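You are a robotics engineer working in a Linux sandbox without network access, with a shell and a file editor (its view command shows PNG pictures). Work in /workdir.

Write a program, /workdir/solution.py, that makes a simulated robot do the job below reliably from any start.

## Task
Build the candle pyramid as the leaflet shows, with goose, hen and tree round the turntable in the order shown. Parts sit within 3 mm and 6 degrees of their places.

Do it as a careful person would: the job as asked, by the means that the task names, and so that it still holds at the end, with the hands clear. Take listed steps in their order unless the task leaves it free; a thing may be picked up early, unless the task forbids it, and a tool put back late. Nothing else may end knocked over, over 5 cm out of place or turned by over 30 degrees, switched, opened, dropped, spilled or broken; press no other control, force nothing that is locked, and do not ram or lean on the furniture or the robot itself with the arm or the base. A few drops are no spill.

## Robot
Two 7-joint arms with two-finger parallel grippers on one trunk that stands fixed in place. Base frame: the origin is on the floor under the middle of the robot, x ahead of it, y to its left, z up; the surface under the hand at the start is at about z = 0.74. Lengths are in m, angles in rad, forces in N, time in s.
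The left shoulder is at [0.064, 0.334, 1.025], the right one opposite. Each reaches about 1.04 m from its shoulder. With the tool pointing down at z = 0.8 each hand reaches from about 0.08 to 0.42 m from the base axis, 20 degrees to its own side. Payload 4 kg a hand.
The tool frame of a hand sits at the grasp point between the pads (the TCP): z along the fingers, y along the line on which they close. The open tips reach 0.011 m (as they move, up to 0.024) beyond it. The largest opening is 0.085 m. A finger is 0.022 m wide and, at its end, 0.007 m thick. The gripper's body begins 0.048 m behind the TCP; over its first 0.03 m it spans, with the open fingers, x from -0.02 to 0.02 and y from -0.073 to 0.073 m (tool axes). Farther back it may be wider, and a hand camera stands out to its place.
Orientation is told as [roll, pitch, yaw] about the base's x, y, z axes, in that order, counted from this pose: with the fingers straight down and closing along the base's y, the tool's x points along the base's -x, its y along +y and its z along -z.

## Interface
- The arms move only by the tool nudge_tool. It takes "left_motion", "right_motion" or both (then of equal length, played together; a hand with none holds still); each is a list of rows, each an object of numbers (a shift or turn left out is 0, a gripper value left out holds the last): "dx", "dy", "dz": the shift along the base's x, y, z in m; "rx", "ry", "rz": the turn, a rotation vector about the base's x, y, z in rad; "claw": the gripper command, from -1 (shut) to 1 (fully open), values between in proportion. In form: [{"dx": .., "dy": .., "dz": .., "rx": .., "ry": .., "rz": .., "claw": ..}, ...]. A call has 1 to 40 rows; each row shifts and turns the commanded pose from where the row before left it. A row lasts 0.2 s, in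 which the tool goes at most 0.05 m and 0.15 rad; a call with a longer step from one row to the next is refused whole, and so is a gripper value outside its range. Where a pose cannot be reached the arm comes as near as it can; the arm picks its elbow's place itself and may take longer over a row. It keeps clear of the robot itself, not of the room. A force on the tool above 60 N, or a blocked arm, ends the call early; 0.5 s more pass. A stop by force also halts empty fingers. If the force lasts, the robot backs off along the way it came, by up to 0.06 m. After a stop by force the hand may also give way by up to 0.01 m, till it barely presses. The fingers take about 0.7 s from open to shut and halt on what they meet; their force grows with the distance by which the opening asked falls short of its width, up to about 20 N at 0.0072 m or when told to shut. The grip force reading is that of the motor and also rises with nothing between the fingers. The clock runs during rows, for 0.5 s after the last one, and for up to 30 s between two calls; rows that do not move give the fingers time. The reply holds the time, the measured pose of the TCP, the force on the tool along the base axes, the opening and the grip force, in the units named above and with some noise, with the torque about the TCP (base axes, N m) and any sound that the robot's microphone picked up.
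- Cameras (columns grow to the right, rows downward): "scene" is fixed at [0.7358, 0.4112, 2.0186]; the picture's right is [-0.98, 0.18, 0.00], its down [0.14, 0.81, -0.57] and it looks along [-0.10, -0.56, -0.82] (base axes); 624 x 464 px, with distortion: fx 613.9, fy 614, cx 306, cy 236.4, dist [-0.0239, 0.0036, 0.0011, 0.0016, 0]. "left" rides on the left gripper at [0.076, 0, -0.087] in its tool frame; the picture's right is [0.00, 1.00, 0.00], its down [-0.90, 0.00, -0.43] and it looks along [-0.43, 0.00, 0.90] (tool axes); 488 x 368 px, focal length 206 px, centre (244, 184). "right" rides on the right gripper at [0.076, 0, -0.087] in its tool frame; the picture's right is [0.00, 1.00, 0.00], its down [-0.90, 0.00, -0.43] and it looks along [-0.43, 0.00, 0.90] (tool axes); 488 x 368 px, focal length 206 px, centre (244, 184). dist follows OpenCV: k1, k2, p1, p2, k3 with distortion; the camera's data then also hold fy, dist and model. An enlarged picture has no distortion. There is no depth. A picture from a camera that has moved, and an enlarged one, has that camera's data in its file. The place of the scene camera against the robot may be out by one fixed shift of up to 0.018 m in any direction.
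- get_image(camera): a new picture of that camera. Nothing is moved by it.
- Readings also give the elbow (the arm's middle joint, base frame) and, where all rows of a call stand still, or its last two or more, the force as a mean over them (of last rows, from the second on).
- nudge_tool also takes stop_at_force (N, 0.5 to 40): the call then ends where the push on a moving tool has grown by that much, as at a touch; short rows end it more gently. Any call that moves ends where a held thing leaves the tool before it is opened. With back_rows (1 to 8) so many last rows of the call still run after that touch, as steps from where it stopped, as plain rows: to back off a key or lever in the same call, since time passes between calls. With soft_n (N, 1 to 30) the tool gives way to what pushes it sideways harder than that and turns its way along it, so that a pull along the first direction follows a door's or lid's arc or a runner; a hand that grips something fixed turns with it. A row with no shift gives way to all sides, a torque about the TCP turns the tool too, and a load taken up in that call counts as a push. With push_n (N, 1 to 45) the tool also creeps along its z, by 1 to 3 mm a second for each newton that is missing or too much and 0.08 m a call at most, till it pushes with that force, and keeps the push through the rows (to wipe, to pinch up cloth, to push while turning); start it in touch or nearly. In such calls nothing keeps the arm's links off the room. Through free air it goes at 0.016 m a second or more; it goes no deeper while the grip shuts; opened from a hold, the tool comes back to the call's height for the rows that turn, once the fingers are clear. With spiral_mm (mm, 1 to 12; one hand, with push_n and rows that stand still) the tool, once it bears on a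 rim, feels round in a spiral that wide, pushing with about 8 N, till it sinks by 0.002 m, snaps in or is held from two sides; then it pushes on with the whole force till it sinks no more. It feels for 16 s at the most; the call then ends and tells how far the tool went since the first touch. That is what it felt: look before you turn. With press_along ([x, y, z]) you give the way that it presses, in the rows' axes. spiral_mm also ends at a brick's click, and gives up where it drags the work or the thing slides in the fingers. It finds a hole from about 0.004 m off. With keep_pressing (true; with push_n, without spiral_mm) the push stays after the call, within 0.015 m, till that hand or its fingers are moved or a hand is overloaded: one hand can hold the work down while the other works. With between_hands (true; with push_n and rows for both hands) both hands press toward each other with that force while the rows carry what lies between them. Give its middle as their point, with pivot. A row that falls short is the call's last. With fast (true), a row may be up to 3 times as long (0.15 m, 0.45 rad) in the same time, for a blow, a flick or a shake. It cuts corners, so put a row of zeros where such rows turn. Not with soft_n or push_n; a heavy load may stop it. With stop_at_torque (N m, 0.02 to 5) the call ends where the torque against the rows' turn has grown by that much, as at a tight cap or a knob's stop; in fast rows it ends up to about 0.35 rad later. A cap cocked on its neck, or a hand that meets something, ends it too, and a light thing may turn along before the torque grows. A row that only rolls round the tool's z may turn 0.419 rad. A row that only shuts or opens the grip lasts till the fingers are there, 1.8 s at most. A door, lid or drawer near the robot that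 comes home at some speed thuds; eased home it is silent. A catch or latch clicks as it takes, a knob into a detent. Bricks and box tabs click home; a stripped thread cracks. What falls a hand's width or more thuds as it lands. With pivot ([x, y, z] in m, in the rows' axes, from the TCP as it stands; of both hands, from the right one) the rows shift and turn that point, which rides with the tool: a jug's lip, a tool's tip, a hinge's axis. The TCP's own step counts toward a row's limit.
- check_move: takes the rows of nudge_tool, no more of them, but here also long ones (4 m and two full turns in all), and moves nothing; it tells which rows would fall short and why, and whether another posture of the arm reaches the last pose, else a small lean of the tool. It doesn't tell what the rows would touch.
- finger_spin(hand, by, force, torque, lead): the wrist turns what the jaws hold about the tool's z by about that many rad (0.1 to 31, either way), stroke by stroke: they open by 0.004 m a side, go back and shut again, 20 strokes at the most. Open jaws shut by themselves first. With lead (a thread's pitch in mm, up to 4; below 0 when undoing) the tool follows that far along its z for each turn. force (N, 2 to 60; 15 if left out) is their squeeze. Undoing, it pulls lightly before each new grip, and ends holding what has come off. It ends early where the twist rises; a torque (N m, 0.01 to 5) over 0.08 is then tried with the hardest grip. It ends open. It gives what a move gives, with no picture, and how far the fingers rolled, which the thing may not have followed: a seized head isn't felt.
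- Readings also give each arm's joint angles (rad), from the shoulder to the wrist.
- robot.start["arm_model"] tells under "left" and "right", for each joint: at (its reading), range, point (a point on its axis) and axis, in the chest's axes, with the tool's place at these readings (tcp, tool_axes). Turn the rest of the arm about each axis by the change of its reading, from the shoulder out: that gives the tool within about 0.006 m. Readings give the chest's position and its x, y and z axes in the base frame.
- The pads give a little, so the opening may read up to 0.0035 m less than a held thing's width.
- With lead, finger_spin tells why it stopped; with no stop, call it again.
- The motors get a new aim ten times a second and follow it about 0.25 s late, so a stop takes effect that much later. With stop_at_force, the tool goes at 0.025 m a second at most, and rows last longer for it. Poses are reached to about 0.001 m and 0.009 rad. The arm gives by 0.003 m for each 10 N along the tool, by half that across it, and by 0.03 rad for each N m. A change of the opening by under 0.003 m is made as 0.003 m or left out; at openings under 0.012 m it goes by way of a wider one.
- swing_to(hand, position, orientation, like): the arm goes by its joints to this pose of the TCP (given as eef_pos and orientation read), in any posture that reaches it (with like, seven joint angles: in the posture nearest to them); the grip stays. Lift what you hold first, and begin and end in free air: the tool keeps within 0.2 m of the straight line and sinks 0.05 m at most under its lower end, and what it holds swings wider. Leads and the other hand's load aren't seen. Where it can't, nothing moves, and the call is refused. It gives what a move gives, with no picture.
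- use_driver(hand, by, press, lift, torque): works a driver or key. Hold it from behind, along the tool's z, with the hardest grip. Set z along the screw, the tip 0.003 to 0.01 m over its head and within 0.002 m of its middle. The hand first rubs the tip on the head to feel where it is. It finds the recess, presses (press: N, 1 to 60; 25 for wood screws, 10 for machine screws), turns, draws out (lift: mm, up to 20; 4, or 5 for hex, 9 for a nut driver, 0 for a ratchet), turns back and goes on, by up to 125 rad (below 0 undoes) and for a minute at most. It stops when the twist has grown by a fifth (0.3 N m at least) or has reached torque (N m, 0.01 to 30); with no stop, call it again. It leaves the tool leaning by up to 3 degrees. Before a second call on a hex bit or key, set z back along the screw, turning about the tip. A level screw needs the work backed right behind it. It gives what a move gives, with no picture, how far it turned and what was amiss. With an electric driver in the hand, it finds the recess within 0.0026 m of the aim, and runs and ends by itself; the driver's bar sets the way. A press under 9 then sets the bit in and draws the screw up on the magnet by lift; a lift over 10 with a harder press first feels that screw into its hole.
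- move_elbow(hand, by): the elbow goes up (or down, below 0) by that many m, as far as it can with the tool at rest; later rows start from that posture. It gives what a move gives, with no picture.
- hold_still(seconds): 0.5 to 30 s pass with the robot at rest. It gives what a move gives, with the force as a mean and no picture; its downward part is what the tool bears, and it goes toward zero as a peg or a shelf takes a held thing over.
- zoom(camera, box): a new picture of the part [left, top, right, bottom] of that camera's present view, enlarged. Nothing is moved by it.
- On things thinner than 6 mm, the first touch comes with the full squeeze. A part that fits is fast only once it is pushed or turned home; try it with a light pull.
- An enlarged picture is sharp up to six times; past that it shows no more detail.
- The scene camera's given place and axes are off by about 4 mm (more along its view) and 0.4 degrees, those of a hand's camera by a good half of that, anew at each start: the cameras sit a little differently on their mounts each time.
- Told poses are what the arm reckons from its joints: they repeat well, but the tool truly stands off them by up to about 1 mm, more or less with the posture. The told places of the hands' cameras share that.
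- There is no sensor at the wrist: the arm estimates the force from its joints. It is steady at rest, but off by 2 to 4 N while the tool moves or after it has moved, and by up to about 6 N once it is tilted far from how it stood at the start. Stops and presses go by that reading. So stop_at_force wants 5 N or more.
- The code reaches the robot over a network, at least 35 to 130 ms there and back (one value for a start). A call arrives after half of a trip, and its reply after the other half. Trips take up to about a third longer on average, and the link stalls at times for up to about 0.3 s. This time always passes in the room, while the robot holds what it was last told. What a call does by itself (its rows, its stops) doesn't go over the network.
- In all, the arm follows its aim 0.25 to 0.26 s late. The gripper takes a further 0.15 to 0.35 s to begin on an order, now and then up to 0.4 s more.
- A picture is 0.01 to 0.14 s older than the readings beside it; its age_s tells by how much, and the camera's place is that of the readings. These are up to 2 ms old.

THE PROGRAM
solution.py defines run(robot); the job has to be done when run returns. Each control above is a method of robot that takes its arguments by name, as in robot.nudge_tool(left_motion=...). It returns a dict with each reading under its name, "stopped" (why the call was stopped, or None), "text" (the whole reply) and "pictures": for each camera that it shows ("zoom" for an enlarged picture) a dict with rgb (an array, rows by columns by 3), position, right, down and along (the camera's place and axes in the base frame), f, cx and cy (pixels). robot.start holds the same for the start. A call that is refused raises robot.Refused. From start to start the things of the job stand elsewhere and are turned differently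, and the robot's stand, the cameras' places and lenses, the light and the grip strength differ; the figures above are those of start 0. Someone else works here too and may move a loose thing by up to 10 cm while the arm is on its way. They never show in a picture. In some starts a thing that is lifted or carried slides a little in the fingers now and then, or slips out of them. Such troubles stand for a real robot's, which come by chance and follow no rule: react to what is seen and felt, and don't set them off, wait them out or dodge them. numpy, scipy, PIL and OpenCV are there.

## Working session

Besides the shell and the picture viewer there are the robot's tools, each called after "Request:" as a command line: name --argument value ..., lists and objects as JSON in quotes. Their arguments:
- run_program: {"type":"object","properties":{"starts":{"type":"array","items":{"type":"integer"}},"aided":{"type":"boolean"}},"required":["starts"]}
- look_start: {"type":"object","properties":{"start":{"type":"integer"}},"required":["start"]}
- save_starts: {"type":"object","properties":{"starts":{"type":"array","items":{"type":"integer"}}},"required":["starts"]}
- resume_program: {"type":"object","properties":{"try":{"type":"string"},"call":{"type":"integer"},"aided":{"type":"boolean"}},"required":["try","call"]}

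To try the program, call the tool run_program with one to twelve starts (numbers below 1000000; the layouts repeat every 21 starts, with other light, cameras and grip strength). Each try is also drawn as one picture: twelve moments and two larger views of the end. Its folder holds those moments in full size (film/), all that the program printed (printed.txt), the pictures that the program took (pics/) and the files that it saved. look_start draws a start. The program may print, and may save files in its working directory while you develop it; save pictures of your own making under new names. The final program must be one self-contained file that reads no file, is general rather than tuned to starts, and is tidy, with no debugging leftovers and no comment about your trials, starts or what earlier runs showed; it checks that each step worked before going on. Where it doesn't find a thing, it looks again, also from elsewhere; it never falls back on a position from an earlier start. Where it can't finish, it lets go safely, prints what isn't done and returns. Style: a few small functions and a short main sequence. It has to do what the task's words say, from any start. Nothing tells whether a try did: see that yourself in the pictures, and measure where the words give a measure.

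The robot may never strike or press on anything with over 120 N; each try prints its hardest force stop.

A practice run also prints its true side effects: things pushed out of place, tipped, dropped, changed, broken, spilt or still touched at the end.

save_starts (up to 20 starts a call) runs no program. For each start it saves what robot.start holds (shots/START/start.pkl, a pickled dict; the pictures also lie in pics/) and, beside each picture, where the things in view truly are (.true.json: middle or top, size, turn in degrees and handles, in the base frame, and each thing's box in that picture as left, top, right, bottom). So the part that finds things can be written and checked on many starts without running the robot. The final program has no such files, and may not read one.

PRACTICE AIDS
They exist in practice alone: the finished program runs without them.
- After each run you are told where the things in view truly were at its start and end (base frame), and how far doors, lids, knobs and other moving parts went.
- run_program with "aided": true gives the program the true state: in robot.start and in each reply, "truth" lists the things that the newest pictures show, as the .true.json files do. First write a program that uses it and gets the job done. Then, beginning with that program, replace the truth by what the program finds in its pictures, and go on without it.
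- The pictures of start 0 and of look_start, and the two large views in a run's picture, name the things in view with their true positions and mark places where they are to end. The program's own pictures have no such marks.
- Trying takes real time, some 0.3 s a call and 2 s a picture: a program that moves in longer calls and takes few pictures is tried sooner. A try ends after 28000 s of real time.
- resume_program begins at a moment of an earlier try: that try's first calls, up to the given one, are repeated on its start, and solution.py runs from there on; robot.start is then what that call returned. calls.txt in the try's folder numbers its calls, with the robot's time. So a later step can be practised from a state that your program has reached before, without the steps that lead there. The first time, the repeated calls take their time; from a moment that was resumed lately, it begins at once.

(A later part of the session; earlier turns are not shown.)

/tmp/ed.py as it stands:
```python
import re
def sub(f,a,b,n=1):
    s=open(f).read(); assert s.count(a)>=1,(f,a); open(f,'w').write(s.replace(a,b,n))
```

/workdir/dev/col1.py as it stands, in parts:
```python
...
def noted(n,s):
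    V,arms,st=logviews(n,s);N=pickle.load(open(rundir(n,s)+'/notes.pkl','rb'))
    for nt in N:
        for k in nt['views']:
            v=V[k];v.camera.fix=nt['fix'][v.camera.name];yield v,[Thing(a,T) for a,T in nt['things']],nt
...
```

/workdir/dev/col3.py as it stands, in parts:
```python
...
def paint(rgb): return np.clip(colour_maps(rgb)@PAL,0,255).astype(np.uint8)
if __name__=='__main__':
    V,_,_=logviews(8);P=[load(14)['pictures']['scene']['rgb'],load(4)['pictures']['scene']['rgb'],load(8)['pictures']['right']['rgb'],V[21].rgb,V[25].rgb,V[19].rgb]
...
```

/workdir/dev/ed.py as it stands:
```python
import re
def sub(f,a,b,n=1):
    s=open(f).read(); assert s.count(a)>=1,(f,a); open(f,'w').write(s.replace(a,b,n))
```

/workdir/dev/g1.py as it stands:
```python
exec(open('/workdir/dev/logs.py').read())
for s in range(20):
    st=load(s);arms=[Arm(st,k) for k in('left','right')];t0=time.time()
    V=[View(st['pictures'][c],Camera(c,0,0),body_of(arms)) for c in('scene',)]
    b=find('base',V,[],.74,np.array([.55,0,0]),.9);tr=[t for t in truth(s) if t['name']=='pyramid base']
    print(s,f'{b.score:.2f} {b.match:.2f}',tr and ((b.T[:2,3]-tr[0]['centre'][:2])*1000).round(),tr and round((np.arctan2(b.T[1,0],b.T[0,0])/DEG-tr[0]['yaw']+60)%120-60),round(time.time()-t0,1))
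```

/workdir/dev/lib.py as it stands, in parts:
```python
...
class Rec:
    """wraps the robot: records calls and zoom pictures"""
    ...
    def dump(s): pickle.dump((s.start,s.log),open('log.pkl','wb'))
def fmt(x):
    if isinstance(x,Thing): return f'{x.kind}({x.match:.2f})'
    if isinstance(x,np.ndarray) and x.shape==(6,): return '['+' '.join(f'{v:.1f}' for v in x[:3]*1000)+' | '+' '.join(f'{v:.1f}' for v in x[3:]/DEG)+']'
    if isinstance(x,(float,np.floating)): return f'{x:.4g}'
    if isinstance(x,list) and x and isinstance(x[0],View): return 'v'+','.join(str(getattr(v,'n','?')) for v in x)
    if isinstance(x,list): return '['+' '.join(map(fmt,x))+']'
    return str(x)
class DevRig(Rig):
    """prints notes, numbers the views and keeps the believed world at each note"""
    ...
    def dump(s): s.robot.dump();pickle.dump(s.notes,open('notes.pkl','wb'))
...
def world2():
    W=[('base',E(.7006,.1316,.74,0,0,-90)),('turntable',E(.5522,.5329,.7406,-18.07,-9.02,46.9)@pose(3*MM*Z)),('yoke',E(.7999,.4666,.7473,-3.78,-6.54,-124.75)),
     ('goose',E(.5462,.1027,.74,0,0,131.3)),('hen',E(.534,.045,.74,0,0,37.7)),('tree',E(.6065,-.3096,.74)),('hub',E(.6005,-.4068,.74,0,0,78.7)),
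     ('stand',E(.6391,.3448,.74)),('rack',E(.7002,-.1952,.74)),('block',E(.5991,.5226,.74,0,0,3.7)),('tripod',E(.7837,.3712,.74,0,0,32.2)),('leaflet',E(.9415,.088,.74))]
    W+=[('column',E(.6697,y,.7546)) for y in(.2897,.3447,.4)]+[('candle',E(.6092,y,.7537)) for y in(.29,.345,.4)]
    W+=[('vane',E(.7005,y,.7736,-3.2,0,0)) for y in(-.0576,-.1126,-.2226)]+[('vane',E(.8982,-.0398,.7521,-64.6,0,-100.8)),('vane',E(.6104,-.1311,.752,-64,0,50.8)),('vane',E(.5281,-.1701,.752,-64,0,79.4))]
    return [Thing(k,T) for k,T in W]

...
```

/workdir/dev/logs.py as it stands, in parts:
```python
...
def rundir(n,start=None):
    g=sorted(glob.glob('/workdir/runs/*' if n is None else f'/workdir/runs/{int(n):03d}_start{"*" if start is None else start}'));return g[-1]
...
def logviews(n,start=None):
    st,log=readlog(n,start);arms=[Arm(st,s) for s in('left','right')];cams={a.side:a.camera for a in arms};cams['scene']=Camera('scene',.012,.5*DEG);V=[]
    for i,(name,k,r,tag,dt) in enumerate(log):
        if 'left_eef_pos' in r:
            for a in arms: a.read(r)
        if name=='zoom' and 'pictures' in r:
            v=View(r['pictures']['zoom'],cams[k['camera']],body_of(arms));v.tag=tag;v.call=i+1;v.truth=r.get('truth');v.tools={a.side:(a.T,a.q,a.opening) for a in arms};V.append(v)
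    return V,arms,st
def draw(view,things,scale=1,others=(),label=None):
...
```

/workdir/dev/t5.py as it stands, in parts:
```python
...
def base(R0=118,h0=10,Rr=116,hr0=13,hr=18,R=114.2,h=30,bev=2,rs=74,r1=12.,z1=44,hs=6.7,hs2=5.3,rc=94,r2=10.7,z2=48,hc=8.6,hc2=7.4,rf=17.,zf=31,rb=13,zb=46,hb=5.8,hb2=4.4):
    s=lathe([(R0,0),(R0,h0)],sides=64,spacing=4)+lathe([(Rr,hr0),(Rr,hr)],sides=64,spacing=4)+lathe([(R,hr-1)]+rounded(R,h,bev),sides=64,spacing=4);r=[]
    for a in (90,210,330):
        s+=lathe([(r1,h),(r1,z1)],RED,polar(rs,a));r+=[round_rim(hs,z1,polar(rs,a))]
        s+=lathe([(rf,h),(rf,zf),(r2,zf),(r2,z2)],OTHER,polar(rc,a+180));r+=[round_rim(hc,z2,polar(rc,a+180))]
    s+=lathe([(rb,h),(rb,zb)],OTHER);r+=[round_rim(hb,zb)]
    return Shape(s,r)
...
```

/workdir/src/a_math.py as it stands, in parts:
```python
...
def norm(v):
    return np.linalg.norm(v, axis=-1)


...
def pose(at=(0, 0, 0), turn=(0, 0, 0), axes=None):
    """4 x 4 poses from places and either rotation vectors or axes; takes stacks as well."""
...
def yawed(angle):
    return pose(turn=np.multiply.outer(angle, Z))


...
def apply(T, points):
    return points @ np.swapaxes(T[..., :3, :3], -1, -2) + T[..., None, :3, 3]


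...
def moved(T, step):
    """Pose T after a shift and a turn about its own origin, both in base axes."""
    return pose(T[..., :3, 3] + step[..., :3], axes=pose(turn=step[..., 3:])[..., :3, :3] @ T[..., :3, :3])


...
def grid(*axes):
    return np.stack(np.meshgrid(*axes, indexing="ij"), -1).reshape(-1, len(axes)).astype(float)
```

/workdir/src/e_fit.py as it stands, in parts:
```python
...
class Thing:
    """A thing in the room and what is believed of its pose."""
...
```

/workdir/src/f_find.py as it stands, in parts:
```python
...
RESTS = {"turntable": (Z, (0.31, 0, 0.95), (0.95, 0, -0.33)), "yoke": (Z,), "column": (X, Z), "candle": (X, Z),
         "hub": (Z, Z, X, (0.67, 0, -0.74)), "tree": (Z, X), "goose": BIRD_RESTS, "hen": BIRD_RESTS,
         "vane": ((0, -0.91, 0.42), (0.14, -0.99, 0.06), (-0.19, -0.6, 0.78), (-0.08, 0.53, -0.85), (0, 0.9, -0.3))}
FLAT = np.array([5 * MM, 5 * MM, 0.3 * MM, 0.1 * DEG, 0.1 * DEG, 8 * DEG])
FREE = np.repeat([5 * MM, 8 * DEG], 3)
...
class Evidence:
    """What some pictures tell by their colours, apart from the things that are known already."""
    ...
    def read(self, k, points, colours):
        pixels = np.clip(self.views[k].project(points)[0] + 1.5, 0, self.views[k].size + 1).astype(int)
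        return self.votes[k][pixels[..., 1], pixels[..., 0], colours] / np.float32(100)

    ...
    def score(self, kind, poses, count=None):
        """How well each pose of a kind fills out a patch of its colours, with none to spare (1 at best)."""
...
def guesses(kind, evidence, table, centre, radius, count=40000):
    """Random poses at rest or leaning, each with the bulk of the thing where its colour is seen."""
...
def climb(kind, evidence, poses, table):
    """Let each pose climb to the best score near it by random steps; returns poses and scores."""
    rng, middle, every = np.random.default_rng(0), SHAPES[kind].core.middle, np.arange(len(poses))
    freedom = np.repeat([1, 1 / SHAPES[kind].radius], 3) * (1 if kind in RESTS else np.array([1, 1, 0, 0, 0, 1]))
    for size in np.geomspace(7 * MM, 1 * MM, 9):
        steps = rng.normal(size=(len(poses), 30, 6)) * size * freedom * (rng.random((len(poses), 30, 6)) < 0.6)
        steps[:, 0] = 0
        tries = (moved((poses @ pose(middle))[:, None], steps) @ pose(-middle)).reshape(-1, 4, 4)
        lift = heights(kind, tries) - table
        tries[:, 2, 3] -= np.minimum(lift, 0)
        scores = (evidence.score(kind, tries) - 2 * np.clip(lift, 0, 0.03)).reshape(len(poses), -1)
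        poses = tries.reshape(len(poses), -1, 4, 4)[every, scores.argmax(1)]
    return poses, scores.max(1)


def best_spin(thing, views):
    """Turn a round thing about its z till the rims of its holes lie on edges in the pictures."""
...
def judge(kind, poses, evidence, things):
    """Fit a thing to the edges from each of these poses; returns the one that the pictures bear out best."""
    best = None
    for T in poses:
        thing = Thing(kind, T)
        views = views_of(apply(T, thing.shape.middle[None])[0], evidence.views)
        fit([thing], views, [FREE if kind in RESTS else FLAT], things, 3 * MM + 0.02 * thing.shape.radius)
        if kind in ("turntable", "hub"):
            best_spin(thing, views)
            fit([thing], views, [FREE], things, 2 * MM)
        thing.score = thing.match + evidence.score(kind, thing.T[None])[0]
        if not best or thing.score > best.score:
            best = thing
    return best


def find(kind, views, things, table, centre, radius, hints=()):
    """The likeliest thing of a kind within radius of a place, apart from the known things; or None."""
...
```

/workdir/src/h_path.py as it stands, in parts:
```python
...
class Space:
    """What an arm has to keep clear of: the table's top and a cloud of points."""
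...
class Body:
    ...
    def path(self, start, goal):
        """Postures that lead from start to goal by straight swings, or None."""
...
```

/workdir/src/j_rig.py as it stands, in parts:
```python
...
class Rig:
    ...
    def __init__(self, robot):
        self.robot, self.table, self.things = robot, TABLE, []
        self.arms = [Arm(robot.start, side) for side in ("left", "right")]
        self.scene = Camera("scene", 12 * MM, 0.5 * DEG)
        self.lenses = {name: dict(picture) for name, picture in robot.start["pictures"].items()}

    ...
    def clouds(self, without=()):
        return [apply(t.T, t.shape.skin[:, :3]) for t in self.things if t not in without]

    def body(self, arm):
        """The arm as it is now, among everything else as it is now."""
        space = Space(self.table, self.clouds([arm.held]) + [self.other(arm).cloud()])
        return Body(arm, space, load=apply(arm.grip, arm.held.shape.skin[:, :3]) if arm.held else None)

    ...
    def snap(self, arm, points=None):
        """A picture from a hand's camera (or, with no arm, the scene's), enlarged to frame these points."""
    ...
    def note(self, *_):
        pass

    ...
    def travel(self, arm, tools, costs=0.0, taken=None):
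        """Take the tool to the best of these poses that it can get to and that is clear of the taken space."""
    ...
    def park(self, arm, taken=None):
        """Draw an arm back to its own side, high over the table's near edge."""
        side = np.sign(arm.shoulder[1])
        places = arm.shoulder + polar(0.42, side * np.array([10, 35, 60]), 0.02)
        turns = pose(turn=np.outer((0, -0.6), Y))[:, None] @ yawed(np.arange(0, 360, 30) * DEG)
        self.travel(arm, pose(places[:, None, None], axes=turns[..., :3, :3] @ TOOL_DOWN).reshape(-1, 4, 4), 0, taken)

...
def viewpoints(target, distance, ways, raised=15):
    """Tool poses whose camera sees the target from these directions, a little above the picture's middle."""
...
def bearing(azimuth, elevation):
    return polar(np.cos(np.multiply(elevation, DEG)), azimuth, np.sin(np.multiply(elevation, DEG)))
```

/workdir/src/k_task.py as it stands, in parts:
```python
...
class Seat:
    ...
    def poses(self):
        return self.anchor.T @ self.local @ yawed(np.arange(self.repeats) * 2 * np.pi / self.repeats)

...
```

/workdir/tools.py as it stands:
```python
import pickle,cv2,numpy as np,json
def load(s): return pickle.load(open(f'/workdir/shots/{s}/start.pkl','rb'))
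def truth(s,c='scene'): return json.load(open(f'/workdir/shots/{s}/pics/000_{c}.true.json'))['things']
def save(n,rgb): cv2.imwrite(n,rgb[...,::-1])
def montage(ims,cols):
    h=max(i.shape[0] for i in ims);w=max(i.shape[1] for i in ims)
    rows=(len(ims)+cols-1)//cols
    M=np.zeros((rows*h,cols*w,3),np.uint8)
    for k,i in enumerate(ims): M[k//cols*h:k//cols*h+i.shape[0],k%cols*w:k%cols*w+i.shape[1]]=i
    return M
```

```bash
cd /workdir; python3 - <<'EOF'
exec(open('/workdir/dev/ed.py').read())
f='/workdir/src/f_find.py'
sub(f,'''        if kind in ("turntable", "hub"):
            best_spin(thing, views)
            fit([thing], views, [FREE], things, 2 * MM)
''','''        if kind in ("base", "turntable", "hub"):
            best_spin(thing, views)
            fit([thing], views, [spread], things, 3 * MM)
''')
sub(f,"        fit([thing], views, [FREE if kind in RESTS else FLAT], things,","        fit([thing], views, [spread], things,")
sub(f,"    best = None\n    for T in poses","    best, spread = None, FREE if kind in RESTS else FLAT\n    for T in poses")
sub(f,"""        tries = (moved((poses @ pose(middle))[:, None], steps) @ pose(-middle)).reshape(-1, 4, 4)
""","""        tries = moved((poses @ pose(middle))[:, None], steps) @ pose(-middle)
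        tries[:, -6:] = poses[:, None] @ yawed(rng.uniform(0, 2 * np.pi, (len(poses), 6)))
        tries = tries.reshape(-1, 4, 4)
""")
EOF
python3 dev/g1.py | tr '\n' ';'; cat > dev/g2.py <<'EOF'
exec(open('/workdir/dev/logs.py').read())
V,arms,st=logviews(8);fx=pickle.load(open('/workdir/tmp/fix8c.pkl','rb'));print(type(fx))
for v in V: v.camera.fix=fx[v.camera.name]
V=[V[i] for i in(4,5,8,12,15,17,18,20,21,24,26,27,31,33,35,37,38,39)];W=world2();K=[]
for kind in['base','leaflet','rack','stand','turntable','block','tripod','yoke','hub','tree','hen','goose']+['vane']*7:
    t0=time.time();t=find(kind,V,K,.74,np.array([.7,.13,0]),.7)
    if t is None: print(kind,None);continue
    w=min([w for w in W if w.kind==kind],key=lambda w:norm(w.T[:3,3]-t.T[:3,3]));print(kind,f'{t.score:.2f} {t.match:.2f}',fmt(gap(w.T,t.T)),round(time.time()-t0,1));K.append(t)
    if kind=='stand': K+=[w for w in W if w.kind in('column','candle')]
EOF
python3 dev/g2.py
```

```text
0 1.04 0.50 [-1.  9.] 1 1.8;1 0.48 0.30 [  97. -350.] -49 1.7;2 1.21 0.70 [-8. -8.] 0 1.6;3 1.17 0.64 [ -6. -14.] 0 1.6;4 1.11 0.52 [-4. 16.] 4 1.5;5 1.11 0.71 [-3.  7.] 0 1.6;6 1.22 0.69 [-5.  1.] -1 1.5;7 0.89 0.65 [-2.  9.] 0 1.6;8 0.96 0.44 [-11. -12.] -58 1.5;9 1.08 0.67 [ 5. -7.] 0 1.6;10 1.07 0.67 [ 5. -3.] 0 1.5;11 1.18 0.65 [7. 3.] 0 1.6;12 1.20 0.69 [-22.   2.] 0 1.5;13 1.16 0.63 [-3. -8.] 1 1.7;14 0.66 0.37 [-14.  13.] -13 1.5;15 0.86 0.50 [6. 8.] 58 1.6;16 0.73 0.37 [15. 11.] -23 1.3;17 1.02 0.69 [-14.  -3.] 0 1.6;18 1.18 0.70 [14. -0.] -2 1.4;19 0.90 0.50 [13. 12.] -3 1.6;<class 'list'>Traceback (most recent call last):
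  File "/workdir/dev/g2.py", line 3, in <module>
    for v in V: v.camera.fix=fx[v.camera.name]
                             ~~^^^^^^^^^^^^^^^
TypeError: list indices must be integers or slices, not str
```

```bash
cd /workdir; grep -n "fix8c" dev/*.py | head -3 | cut -c1-220; sed -i "s/for v in V: v.camera.fix=fx\[v.camera.name\]/for v in V: v.camera.fix=fx[('left','right','scene').index(v.camera.name)]/" dev/g2.py; python3 dev/g2.py
```

```text
dev/g2.py:2:V,arms,st=logviews(8);fx=pickle.load(open('/workdir/tmp/fix8c.pkl','rb'));print(type(fx))
dev/t12.py:3:for a,f in zip(arms,pickle.load(open('tmp/fix8c.pkl','rb'))): a.camera.fix=f
dev/t8.py:26:pickle.dump([a.camera.fix for a in arms],open('tmp/fix8c.pkl','wb'))
<class 'list'>
base 1.10 0.70 [-0.1 -0.1 0.1 | 0.0 0.0 0.0] 5.4
leaflet 0.61 0.21 [246.7 -104.4 0.0 | 0.0 -0.0 50.0] 1.9
rack 1.11 0.68 [-0.5 -0.2 -0.2 | 0.1 0.0 0.1] 4.1
stand 1.20 0.74 [0.2 0.4 -0.0 | 0.0 -0.0 179.9] 2.9
turntable 1.06 0.71 [-0.0 0.1 0.2 | 0.1 -1.0 0.1] 2.4
block 0.67 0.36 [143.1 278.2 0.0 | -0.0 -0.0 -96.7] 1.5
tripod 1.22 0.72 [-0.1 -0.1 -0.1 | -0.0 0.0 0.0] 2.5
yoke 1.57 0.92 [0.5 0.0 -0.7 | 0.0 -0.1 0.0] 3.8
hub 0.97 0.48 [351.9 389.7 46.9 | -118.9 17.6 -88.0] 3.2
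tree 1.45 0.85 [-0.3 -0.1 -0.2 | 0.0 0.3 127.4] 2.2
hen 0.95 0.50 [61.9 -509.5 0.8 | 8.2 -13.6 55.6] 1.1
goose 0.62 0.27 [222.6 557.5 29.0 | 71.0 -85.9 -133.6] 1.8
vane 1.50 0.81 [-0.2 0.1 -0.4 | -0.4 -0.0 0.1] 2.1
vane 1.53 0.81 [-0.7 0.4 -0.4 | 0.1 -0.3 -0.0] 1.4
vane 1.34 0.79 [-0.2 0.1 -0.3 | -0.4 1.1 -0.1] 1.3
vane 0.94 0.57 [1.8 842.8 9.7 | 144.7 -79.2 -42.2] 1.2
vane 0.85 0.51 [90.6 -244.4 -20.6 | -75.5 18.4 -25.0] 1.3
vane 0.87 0.46 [-118.3 -241.3 -25.2 | 95.1 -35.0 -22.6] 1.4
vane 0.89 0.41 [-107.1 -268.4 -22.7 | -18.8 -35.2 83.5] 1.5
```

```bash
cd /workdir; cat > dev/g3.py <<'EOF'
exec(open('/workdir/dev/g2.py').read().split('for kind in')[0])
print([(v.camera.name,round(v.f)) for v in V])
K=[]
for kind in['base','leaflet','rack','stand','turntable','block','tripod','yoke','hub','tree','hen','goose','vane']:
  for w in [w for w in W if w.kind==kind]:
    ev=Evidence(V,K);P=guesses(kind,ev,.74,np.array([.7,.13,0]),.7);c=apply(w.T,w.shape.core.middle[None])[0]
    near=norm(apply(P,w.shape.core.middle[None])[:,0]-c)<.012;s20=ev.score(kind,P,20)
    print(kind,'true score %.2f'%ev.score(kind,w.T[None])[0],'core vote %.2f'%ev.at(c[None],w.shape.core.colour)[0],'guesses near',near.sum(),'best near %.2f'%s20[near].max(initial=-1),'rank',(s20>s20[near].max(initial=-1)).sum(),'best %.2f'%s20.max());K.append(w)
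  if kind=='stand': K+=[w for w in W if w.kind in('column','candle')]
ev=Evidence(V,[]);g=grid(np.arange(0,1.4,.004),np.arange(-.6,.9,.004),[.752]);M=np.stack([ev.at(g,c) for c in range(5)],-1).reshape(350,-1,5)
PAL=np.array([[230,170,80],[255,0,0],[0,220,0],[0,60,200],[130,130,130]]);save('/workdir/tmp/m.png',cv2.resize(np.clip(np.maximum(M,0)@PAL,0,255).astype(np.uint8),None,fx=2,fy=2))
EOF
python3 dev/g3.py
```

```text
<class 'list'>
[('left', 206), ('left', 261), ('left', 310), ('left', 393), ('left', 332), ('left', 394), ('left', 438), ('left', 347), ('left', 1064), ('right', 286), ('right', 223), ('right', 709), ('right', 548), ('right', 555), ('right', 495), ('right', 1072), ('right', 299), ('right', 303)]
base true score 0.40 core vote 0.47 guesses near 142 best near 0.58 rank 18 best 0.63
leaflet true score 0.09 core vote 0.88 guesses near 65 best near 0.26 rank 3148 best 0.73
rack true score 0.44 core vote 0.95 guesses near 268 best near 0.44 rank 34 best 0.56
stand true score 0.41 core vote 0.94 guesses near 403 best near 0.51 rank 8 best 0.54
turntable true score 0.33 core vote 0.92 guesses near 275 best near 0.56 rank 1 best 0.59
block true score 0.26 core vote -0.01 guesses near 56 best near 0.42 rank 287 best 0.64
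tripod true score 0.49 core vote 0.38 guesses near 103 best near 0.58 rank 2 best 0.60
yoke true score 0.65 core vote 0.95 guesses near 1393 best near 0.49 rank 54 best 0.78
hub true score 0.30 core vote -0.34 guesses near 36 best near 0.15 rank 1480 best 0.74
tree true score 0.50 core vote 0.38 guesses near 14244 best near 0.70 rank 0 best 0.70
hen true score 0.26 core vote 0.78 guesses near 14965 best near 0.66 rank 0 best 0.66
goose true score 0.39 core vote 0.72 guesses near 59 best near 0.31 rank 3168 best 0.76
vane true score 0.43 core vote 0.96 guesses near 88 best near 0.35 rank 532 best 0.70
vane true score 0.50 core vote 0.96 guesses near 78 best near 0.31 rank 910 best 0.74
vane true score 0.25 core vote 0.88 guesses near 72 best near 0.16 rank 3424 best 0.79
vane true score 0.67 core vote 0.75 guesses near 139 best near 0.35 rank 628 best 0.74
vane true score 0.67 core vote 0.95 guesses near 524 best near 0.69 rank 2 best 0.77
vane true score 0.53 core vote 0.92 guesses near 692 best near 0.60 rank 28 best 0.68
```

View /workdir/tmp/m.png

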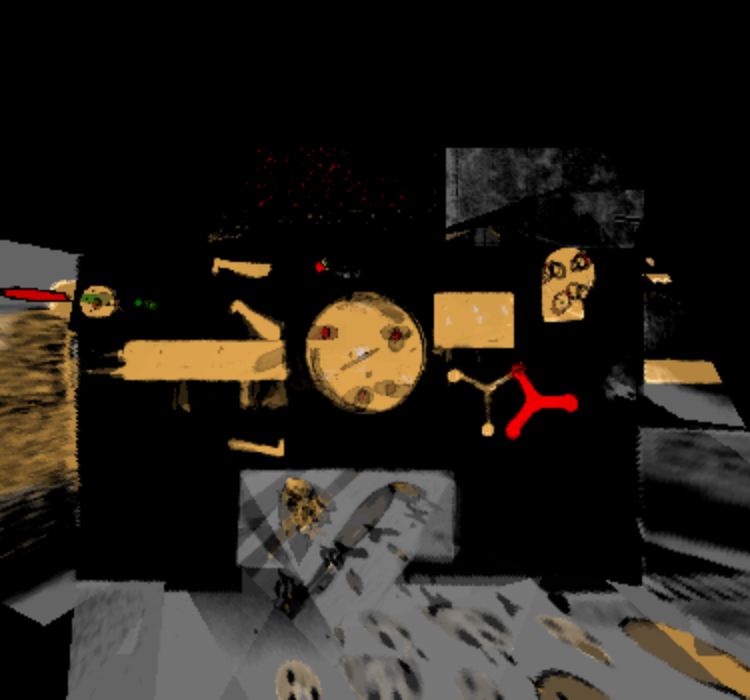

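```bash
cd /workdir; python3 - <<'EOF'
import sys;sys.path.insert(0,'/workdir')
from tools import *
R=[]
for s in range(20):
    T=truth(s);b=[t for t in T if t['name']=='pyramid base'][0];c=np.array(b['centre']);a=np.radians(b['yaw']);M=np.array([[np.cos(a),np.sin(a)],[-np.sin(a),np.cos(a)]])
    for t in T: R.append((t['name'],M@(np.array(t['centre'])-c)[:2]))
for n in sorted({r[0] for r in R}):
    P=np.array([r[1] for r in R if r[0]==n]);print(n,P.min(0).round(2),P.max(0).round(2),np.linalg.norm(P,axis=1).max().round(2))
EOF
cat > src/l_survey.py <<'EOF'


# ---------------------------------------------------------------- the survey

def look_from(rig, arm, target, side, elevation, distance):
    """Point a hand's camera at a place, from so many degrees to one side of its shoulder; False if it cannot."""
    azimuth = np.arctan2(*(arm.shoulder - target)[1::-1]) / DEG + side
    options = grid((0, -20, 20), (0, -12, 12), (0, 0.06))
    tools = [viewpoints(target, distance + c, bearing(azimuth + a, min(elevation + b, 85))) for a, b, c in options]
    try:
        rig.travel(arm, np.vstack(tools), np.repeat(abs(options) @ [0.02, 0.03, 5], len(tools[0])))
    except Trouble:
        return False
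    return True


def align_scene(base, view):
    """Shift the scene camera so that it sees the base where the hands' cameras do."""
    shifts = grid(*[np.arange(-36, 37, 2) * MM] * 2, [0])
    shift = shifts[Evidence([view], []).score("base", pose(shifts) @ base.T).argmax()]
    view.camera.fix = inv(view.told) @ pose(-shift) @ view.T
    fit([base], [view], [np.full(6, 1e-5)], reach=6 * MM, calibrate=True)


def spots(rig, views, centre, radius):
    """The middles of the patches of table in which something of the kit's colours is still unexplained."""
    span = np.arange(-radius, radius, 0.008)
    cells = grid(span, span, [0.012]) + [*centre[:2], rig.table]
    cells, evidence = cells[norm(cells[:, :2] - centre[:2]) < radius], Evidence(views, rig.things)
    cells = cells[np.max([evidence.at(cells, colour) for colour in (WOOD, RED, GREEN)], 0) > 0.4]
    found = []
    while len(cells) > 3 and len(found) < 7:
        near = cKDTree(cells).query_ball_point(cells, 0.15)
        patch = max(near, key=len)
        found.append((cells[patch].min(0) + cells[patch].max(0)) / 2)
        cells = np.delete(cells, patch, 0)
    return found


def nearer_arm(rig, point):
    return min(rig.arms, key=lambda arm: norm(arm.shoulder - point))
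EOF
python3 - <<'EOF'
exec(open('/workdir/dev/ed.py').read())
f='/workdir/src/j_rig.py'
sub(f,"        self.robot, self.table, self.things = robot, TABLE, []\n","        self.robot, self.table, self.things = robot, TABLE, []\n        self.headroom = 0.24\n")
sub(f,"space = Space(self.table, self.clouds([arm.held])","space = Space(self.table + self.headroom, self.clouds([arm.held])")
EOF
cat > dev/s1.py <<'EOF'
exec(open('/workdir/dev/lib.py').read())
import traceback
def run(robot):
    rec=Rec(robot);rig=DevRig(rec)
    try:
        for arm in rig.arms: rig.park(arm)
        rec.tag='first';wide=[rig.snap(a) for a in(None,*rig.arms)]
        B=find('base',wide,[],rig.table,np.array([.55,0,0]),.9);rig.note('base',B,B.score,B.T[:3,3])
        C=B.T[:3,3]+[0,0,.02];rec.tag='scene';sv=rig.snap(None,C+.2*BALL);V=[]
        for arm in rig.arms:
            for side in(-45,45):
                ok=look_from(rig,arm,C,side,62,.44);rig.note('look',arm.side,ok)
                rec.tag='base';V.append(rig.snap(arm,C+.15*BALL));rec.tag='wide';wide.append(rig.snap(arm))
            rig.park(arm)
        B=find('base',V,[],rig.table,C,.06);rig.note('base',B,B.score,B.T[:3,3])
        fit([B],V,[np.array([.01,.01,.0005,.001,.001,.05])],reach=6*MM,calibrate=True);align_scene(B,sv)
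        rig.note('calib',B,V,*[gap(np.eye(4),c.fix) for c in [a.camera for a in rig.arms]+[rig.scene]]);rig.things=[B]
        S=spots(rig,wide,C,.65);rig.note('spots',[str(s[:2].round(2)) for s in S]);rec.tag='tile'
        for s in S+[C]: rig.snap(None,s+.17*BALL)
        for arm in rig.arms:
            mine=sorted([s for s in S if nearer_arm(rig,s) is arm],key=lambda s:norm(s-C))
            for k,s in enumerate(mine):
                for side in((35,),(-35,))[k%2]+((-35,35)[k%2],)*(k==len(mine)-1):
                    ok=look_from(rig,arm,s,side,65,.44);rig.note('look',arm.side,ok)
                    for o in S+[C]:
                        if norm(o-s)<.3: rig.snap(arm,o+.17*BALL*[1,1,.5])
            rig.park(arm)
        rec.tag='close';rig.headroom=.14
        for arm in rig.arms:
            for side in(-40,40):
                if look_from(rig,arm,C,side,55,.31): rig.snap(arm,C+.13*BALL)
            if arm.side=='left': rig.park(arm)
        rig.note('end')
    except Exception: traceback.print_exc(file=sys.stdout)
    finally: rig.dump()
EOF
cp dev/s1.py solution.py; df -h /workdir | tail -1; du -sh runs
```

```text
pyramid base [0. 0.] [0. 0.] 0.0
pyramid candle [-0.32 -0.22] [0.24 0.28] 0.35
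pyramid turntable [-0.54 -0.39] [0.2  0.53] 0.55
pyramid vane [-0.13 -0.24] [0.53 0.37] 0.54
pyramid yoke [-0.34 -0.24] [0.23 0.3 ] 0.4
turned column [-0.32 -0.17] [0.18 0.3 ] 0.33
vane hub [-0.1  -0.48] [0.56 0.54] 0.58
wooden apple tree [-0.01 -0.39] [0.53 0.22] 0.57
wooden goose [-0.09 -0.31] [0.38 0.13] 0.41
wooden hen [-0.09 -0.25] [0.46 0.46] 0.52
/dev/vda        252G  2.3G   79G   3% /
810M	runs
```

Request:
run_program --starts '[0,7,14]' --aided true

```text
start 0: the program ran to its end; ended at 83 s after 70 calls; force stops 0; side effects: none; picture: runs/011_start0/film.png
truly, at the start (base frame, m): pyramid base middle [0.651, -0.438, 0.764], turned -135.0 degrees; turned column middle [0.807, -0.207, 0.82], turned -145.0 degrees; pyramid candle middle [0.773, -0.158, 0.791], turned -145.0 degrees; turned column middle [0.762, -0.239, 0.82], turned -145.0 degrees; pyramid candle middle [0.728, -0.19, 0.791], turned -145.0 degrees; turned column middle [0.718, -0.271, 0.82], turned -145.0 degrees; pyramid candle middle [0.683, -0.222, 0.791], turned -145.0 degrees; pyramid turntable middle [0.775, -0.058, 0.824], turned 57.0 degrees; wooden goose middle [0.602, -0.255, 0.765], turned -17.0 degrees; wooden hen middle [0.374, -0.461, 0.759], turned -136.0 degrees; wooden apple tree middle [0.456, -0.474, 0.765], turned -94.0 degrees; pyramid yoke middle [0.988, -0.32, 0.747], turned -60.0 degrees; vane hub middle [0.296, -0.545, 0.767], turned -100.0 degrees; pyramid vane middle [0.579, -0.609, 0.753], turned 117.0 degrees; pyramid vane middle [0.697, -0.627, 0.751], turned 29.0 degrees; pyramid vane middle [0.24, -0.654, 0.751], turned -154.0 degrees
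truly, at the end (base frame, m): pyramid base middle [0.651, -0.438, 0.764], turned -135.0 degrees; turned column middle [0.807, -0.207, 0.82], turned -145.0 degrees; pyramid candle middle [0.773, -0.158, 0.791], turned -145.0 degrees; turned column middle [0.762, -0.239, 0.82], turned -145.0 degrees; pyramid candle middle [0.728, -0.19, 0.791], turned -145.0 degrees; turned column middle [0.718, -0.271, 0.82], turned -145.0 degrees; pyramid candle middle [0.683, -0.222, 0.791], turned -145.0 degrees; pyramid turntable middle [0.775, -0.058, 0.824], turned 57.0 degrees; wooden goose middle [0.602, -0.255, 0.765], turned -17.0 degrees; wooden hen middle [0.374, -0.461, 0.759], turned -136.0 degrees; wooden apple tree middle [0.456, -0.474, 0.765], turned -94.0 degrees; pyramid yoke middle [0.988, -0.32, 0.747], turned -60.0 degrees; vane hub middle [0.296, -0.545, 0.767], turned -100.0 degrees; pyramid vane middle [0.579, -0.609, 0.753], turned 117.0 degrees; pyramid vane middle [0.697, -0.627, 0.751], turned 29.0 degrees; pyramid vane middle [0.24, -0.654, 0.751], turned -154.0 degrees

start 7: the program ran to its end; ended at 85 s after 75 calls; force stops 0; side effects: none; picture: runs/011_start7/film.png
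truly, at the start (base frame, m): pyramid base middle [0.416, 0.642, 0.764], turned -40.0 degrees; turned column middle [0.155, 0.792, 0.82], turned -45.0 degrees; pyramid candle middle [0.113, 0.75, 0.791], turned -45.0 degrees; turned column middle [0.194, 0.753, 0.82], turned -45.0 degrees; pyramid candle middle [0.152, 0.711, 0.791], turned -45.0 degrees; turned column middle [0.233, 0.714, 0.82], turned -45.0 degrees; pyramid candle middle [0.191, 0.672, 0.791], turned -45.0 degrees; pyramid turntable middle [-0.039, 0.818, 0.821], turned -40.0 degrees; wooden goose middle [0.498, 0.421, 0.765], turned 43.0 degrees; wooden hen middle [0.529, 0.226, 0.759], turned -173.0 degrees; wooden apple tree middle [0.514, 0.314, 0.765], turned 84.0 degrees; pyramid yoke middle [0.331, 0.937, 0.751], turned -50.0 degrees; vane hub middle [0.604, 0.268, 0.767], turned 127.0 degrees; pyramid vane middle [0.254, 0.531, 0.751], turned -82.0 degrees; pyramid vane middle [0.585, 0.492, 0.772], turned 52.0 degrees; pyramid vane middle [0.629, 0.458, 0.772], turned 52.0 degrees
truly, at the end (base frame, m): pyramid base middle [0.416, 0.642, 0.764], turned -40.0 degrees; turned column middle [0.155, 0.792, 0.82], turned -45.0 degrees; pyramid candle middle [0.113, 0.75, 0.791], turned -45.0 degrees; turned column middle [0.194, 0.753, 0.82], turned -45.0 degrees; pyramid candle middle [0.152, 0.711, 0.791], turned -45.0 degrees; turned column middle [0.233, 0.714, 0.82], turned -45.0 degrees; pyramid candle middle [0.191, 0.672, 0.791], turned -45.0 degrees; pyramid turntable middle [-0.039, 0.818, 0.821], turned -40.0 degrees; wooden goose middle [0.498, 0.421, 0.765], turned 43.0 degrees; wooden hen middle [0.529, 0.226, 0.759], turned -173.0 degrees; wooden apple tree middle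 [0.514, 0.314, 0.765], turned 84.0 degrees; pyramid yoke middle [0.331, 0.937, 0.751], turned -50.0 degrees; vane hub middle [0.604, 0.268, 0.767], turned 127.0 degrees; pyramid vane middle [0.254, 0.531, 0.751], turned -82.0 degrees; pyramid vane middle [0.585, 0.492, 0.772], turned 52.0 degrees; pyramid vane middle [0.629, 0.458, 0.772], turned 52.0 degrees

start 14: the program ran to its end; ended at 86 s after 69 calls; force stops 0; side effects: none; picture: runs/011_start14/film.png
truly, at the start (base frame, m): pyramid base middle [0.401, 0.62, 0.764], turned -48.0 degrees; turned column middle [0.17, 0.815, 0.82], turned -48.0 degrees; pyramid candle middle [0.126, 0.775, 0.791], turned -48.0 degrees; turned column middle [0.207, 0.774, 0.82], turned -48.0 degrees; pyramid candle middle [0.162, 0.734, 0.791], turned -48.0 degrees; turned column middle [0.244, 0.734, 0.82], turned -48.0 degrees; pyramid candle middle [0.199, 0.693, 0.791], turned -48.0 degrees; pyramid turntable middle [0.103, 0.983, 0.82], turned -113.0 degrees; wooden goose middle [0.279, 0.486, 0.765], turned 37.0 degrees; wooden hen middle [0.523, 0.344, 0.759], turned 114.0 degrees; wooden apple tree middle [0.577, 0.266, 0.765], turned -104.0 degrees; pyramid yoke middle [0.334, 0.894, 0.75], turned 140.0 degrees; vane hub middle [0.66, 0.198, 0.767], turned 158.0 degrees; pyramid vane middle [0.529, 0.514, 0.772], turned 46.0 degrees; pyramid vane middle [0.569, 0.476, 0.772], turned 46.0 degrees; pyramid vane middle [0.784, 0.373, 0.751], turned -112.0 degrees
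truly, at the end (base frame, m): pyramid base middle [0.401, 0.62, 0.764], turned -48.0 degrees; turned column middle [0.17, 0.815, 0.82], turned -48.0 degrees; pyramid candle middle [0.126, 0.775, 0.791], turned -48.0 degrees; turned column middle [0.207, 0.774, 0.82], turned -48.0 degrees; pyramid candle middle [0.162, 0.734, 0.791], turned -48.0 degrees; turned column middle [0.244, 0.734, 0.82], turned -48.0 degrees; pyramid candle middle [0.199, 0.693, 0.791], turned -48.0 degrees; pyramid turntable middle [0.103, 0.983, 0.82], turned -113.0 degrees; wooden goose middle [0.279, 0.486, 0.765], turned 37.0 degrees; wooden hen middle [0.523, 0.344, 0.759], turned 114.0 degrees; wooden apple tree middle [0.577, 0.266, 0.765], turned -104.0 degrees; pyramid yoke middle [0.334, 0.894, 0.75], turned 140.0 degrees; vane hub middle [0.66, 0.198, 0.767], turned 158.0 degrees; pyramid vane middle [0.529, 0.514, 0.772], turned 46.0 degrees; pyramid vane middle [0.569, 0.476, 0.772], turned 46.0 degrees; pyramid vane middle [0.784, 0.373, 0.751], turned -112.0 degrees
```

```bash
cd /workdir; for s in 0 7 14; do cut -c1-200 runs/011_start$s/notes.txt | grep -v "look.*True"; done; cat > /tmp/v.py <<'EOF'
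exec(open('/workdir/dev/logs.py').read())
V,_,_=logviews(11,7);ims=[]
for i,v in enumerate(V):
    im=cv2.resize(v.rgb,(228,172),interpolation=cv2.INTER_AREA);cv2.putText(im,f'{i} {v.tag} {v.camera.name[0]}',(3,14),0,.5,(0,255,0),1);ims.append(im)
save('/workdir/tmp/m.png',montage(ims,7))
EOF
python3 /tmp/v.py
```

```text
5 t=5 c=2 base base(0.49) 1.132 [ 0.6551 -0.43    0.74  ]
20 t=24 c=6 base base(0.60) 1.305 [ 0.6504 -0.4356  0.7394]
20 t=24 c=6 calib base(0.55) v4,6,8,10 [0.3 -1.9 -0.5 | 0.0 0.0 -0.1] [-1.3 0.5 5.3 | -0.0 -0.1 0.0] [-1.0 -7.4 11.2 | 0.2 -0.1 -0.0]
20 t=24 c=6 spots [[ 0.47 -0.65] [ 0.79 -0.15] [ 0.22 -0.81] [ 0.16 -0.6 ] [ 0.93 -0.32] [ 0.71 -0.72] [ 0.74 -0.93]]
70 t=83 c=8 end
5 t=5 c=3 base base(0.63) 1.096 [0.4194 0.6442 0.7402]
13 t=17 c=3 look right False
15 t=17 c=4 look right False
18 t=19 c=6 base base(0.64) 1.356 [0.4185 0.6442 0.7398]
18 t=19 c=6 calib base(0.52) v4,6,8,10 [-1.2 -0.6 2.0 | 0.1 -0.3 -0.1] [0.0 0.0 0.0 | 0.0 0.0 0.0] [0.5 11.4 -15.7 | 0.1 -0.2 -0.1]
18 t=19 c=6 spots [[0.11 0.77] [0.64 0.38] [0.31 0.85] [-0.07  0.87] [0.65 0.57] [0.26 0.59] [0.66 0.21]]
75 t=85 c=9 end
5 t=5 c=2 base base(0.58) 1.129 [0.3993 0.6213 0.7403]
13 t=17 c=3 look right False
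15 t=17 c=4 look right False
18 t=20 c=6 base base(0.83) 1.593 [0.3988 0.6196 0.7411]
18 t=20 c=6 calib base(0.45) v4,6,8,10 [-1.0 -0.2 1.6 | -0.0 0.1 -0.1] [0.0 0.0 0.0 | 0.0 0.0 0.0] [5.6 7.9 -2.7 | 0.3 -0.1 -0.1]
18 t=20 c=6 spots [[0.18 0.81] [0.6  0.44] [0.67 0.19] [0.   1.05] [0.74 0.52] [0.66 1.12] [0.75 0.87]]
69 t=86 c=8 end
```

View /workdir/tmp/m.png

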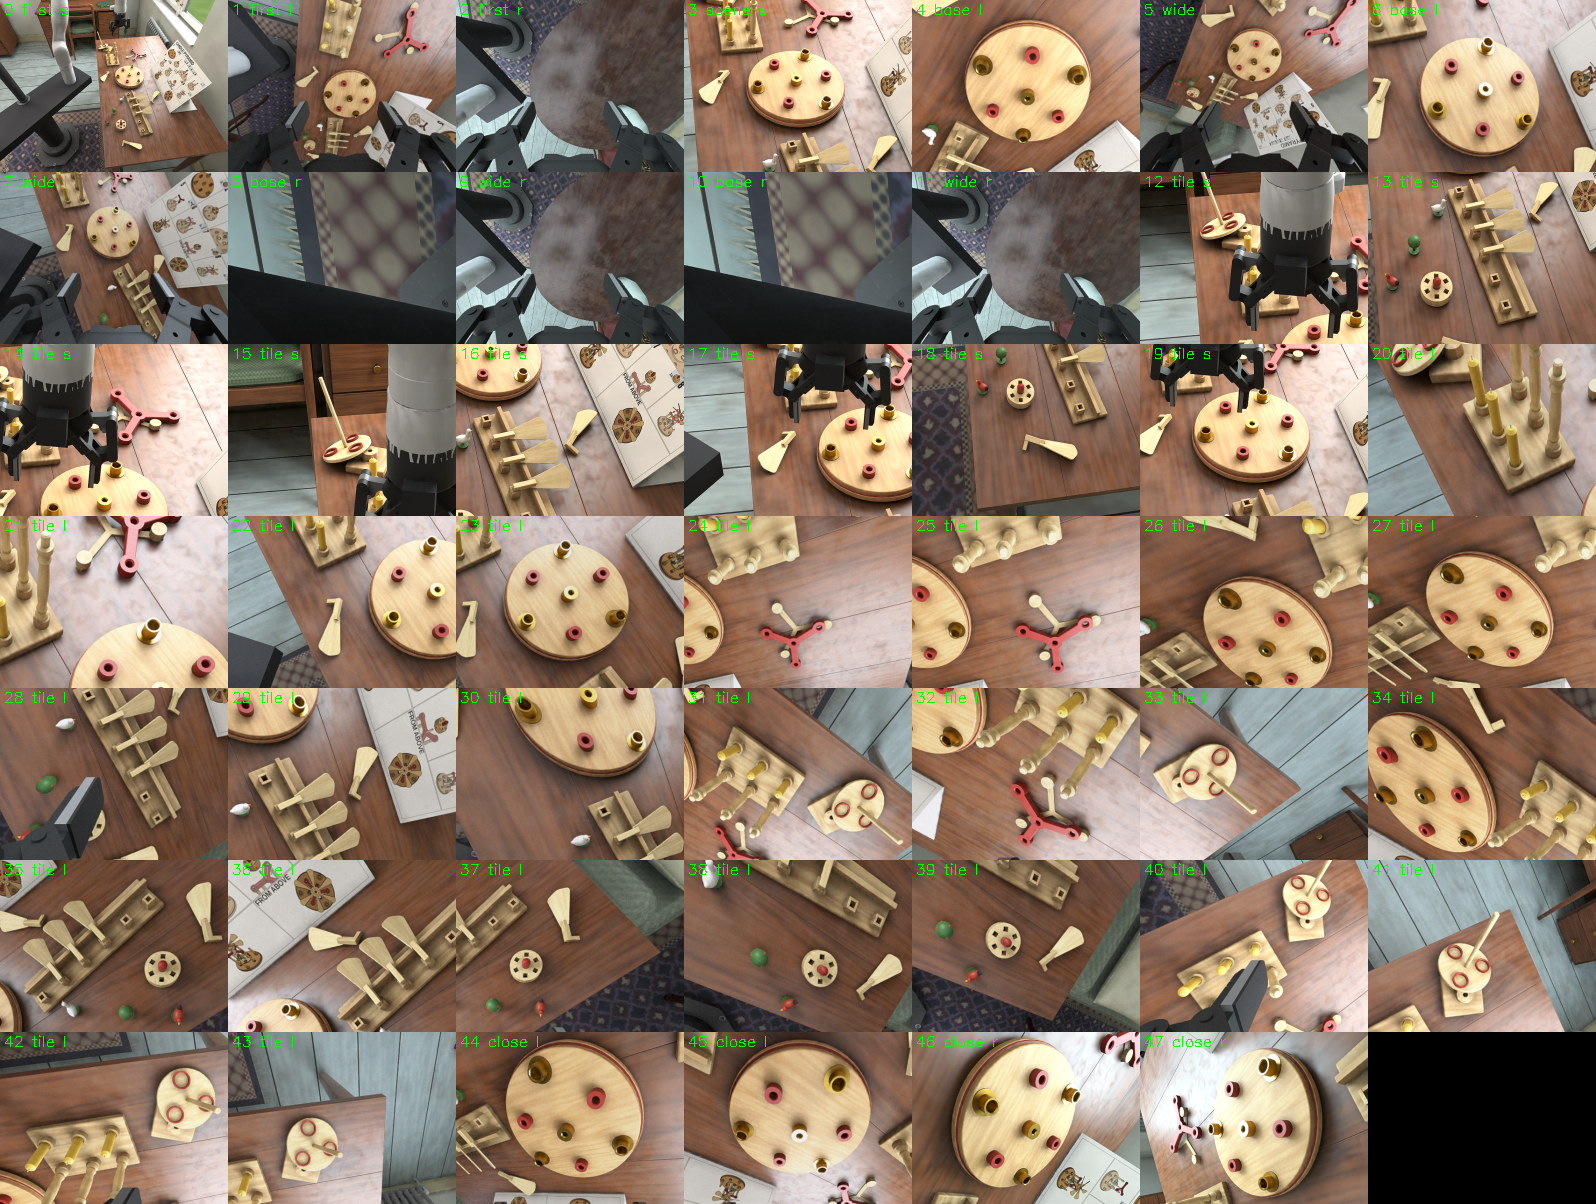

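```bash
cd /workdir; cat > dev/g4.py <<'EOF'
exec(open('/workdir/dev/logs.py').read())
def surveyed(n,s):
    V,arms,st=logviews(n,s);nt=[x for x in pickle.load(open(rundir(n,s)+'/notes.pkl','rb')) if 'spots' in x['line']][0]
    for v in V: v.camera.fix=nt['fix'][v.camera.name]
    return V,Thing(*nt['things'][0]),arms
if __name__=='__main__':
  ims=[]
  for s in(0,7,14):
    V,B,_=surveyed(11,s);Wd=[v for v in V if v.tag in('first','wide')];t0=time.time()
    L=find('leaflet',Wd,[B],.74,B.T[:3,3],.5);print(s,L.score,L.match,fmt(gap(np.eye(4),inv(B.T)@L.T)),time.time()-t0)
    for v in(Wd[0],Wd[3],Wd[4]): ims.append(cv2.resize(draw(v,[L,B]),(400,300)))
    ev=Evidence([Wd[3]],[B]);ims.append(cv2.resize(np.repeat((ev.votes[0][...,4:].astype(int)+128).astype(np.uint8),3,2),(400,300)))
  save('/workdir/tmp/m.png',montage(ims,4))
EOF
python3 dev/g4.py
```

```text
0 0.5791907957259891 0.2966507177033493 [72.7 459.3 1.0 | 0.1 0.0 5.1] 1.5160441398620605
7 0.5974631711756713 0.24744744744744746 [101.3 358.6 -0.2 | -0.1 0.0 102.0] 1.8030264377593994
14 0.6151594801952764 0.30945347119645494 [151.9 457.6 -1.9 | -0.1 -0.1 -97.1] 1.6460916996002197
```

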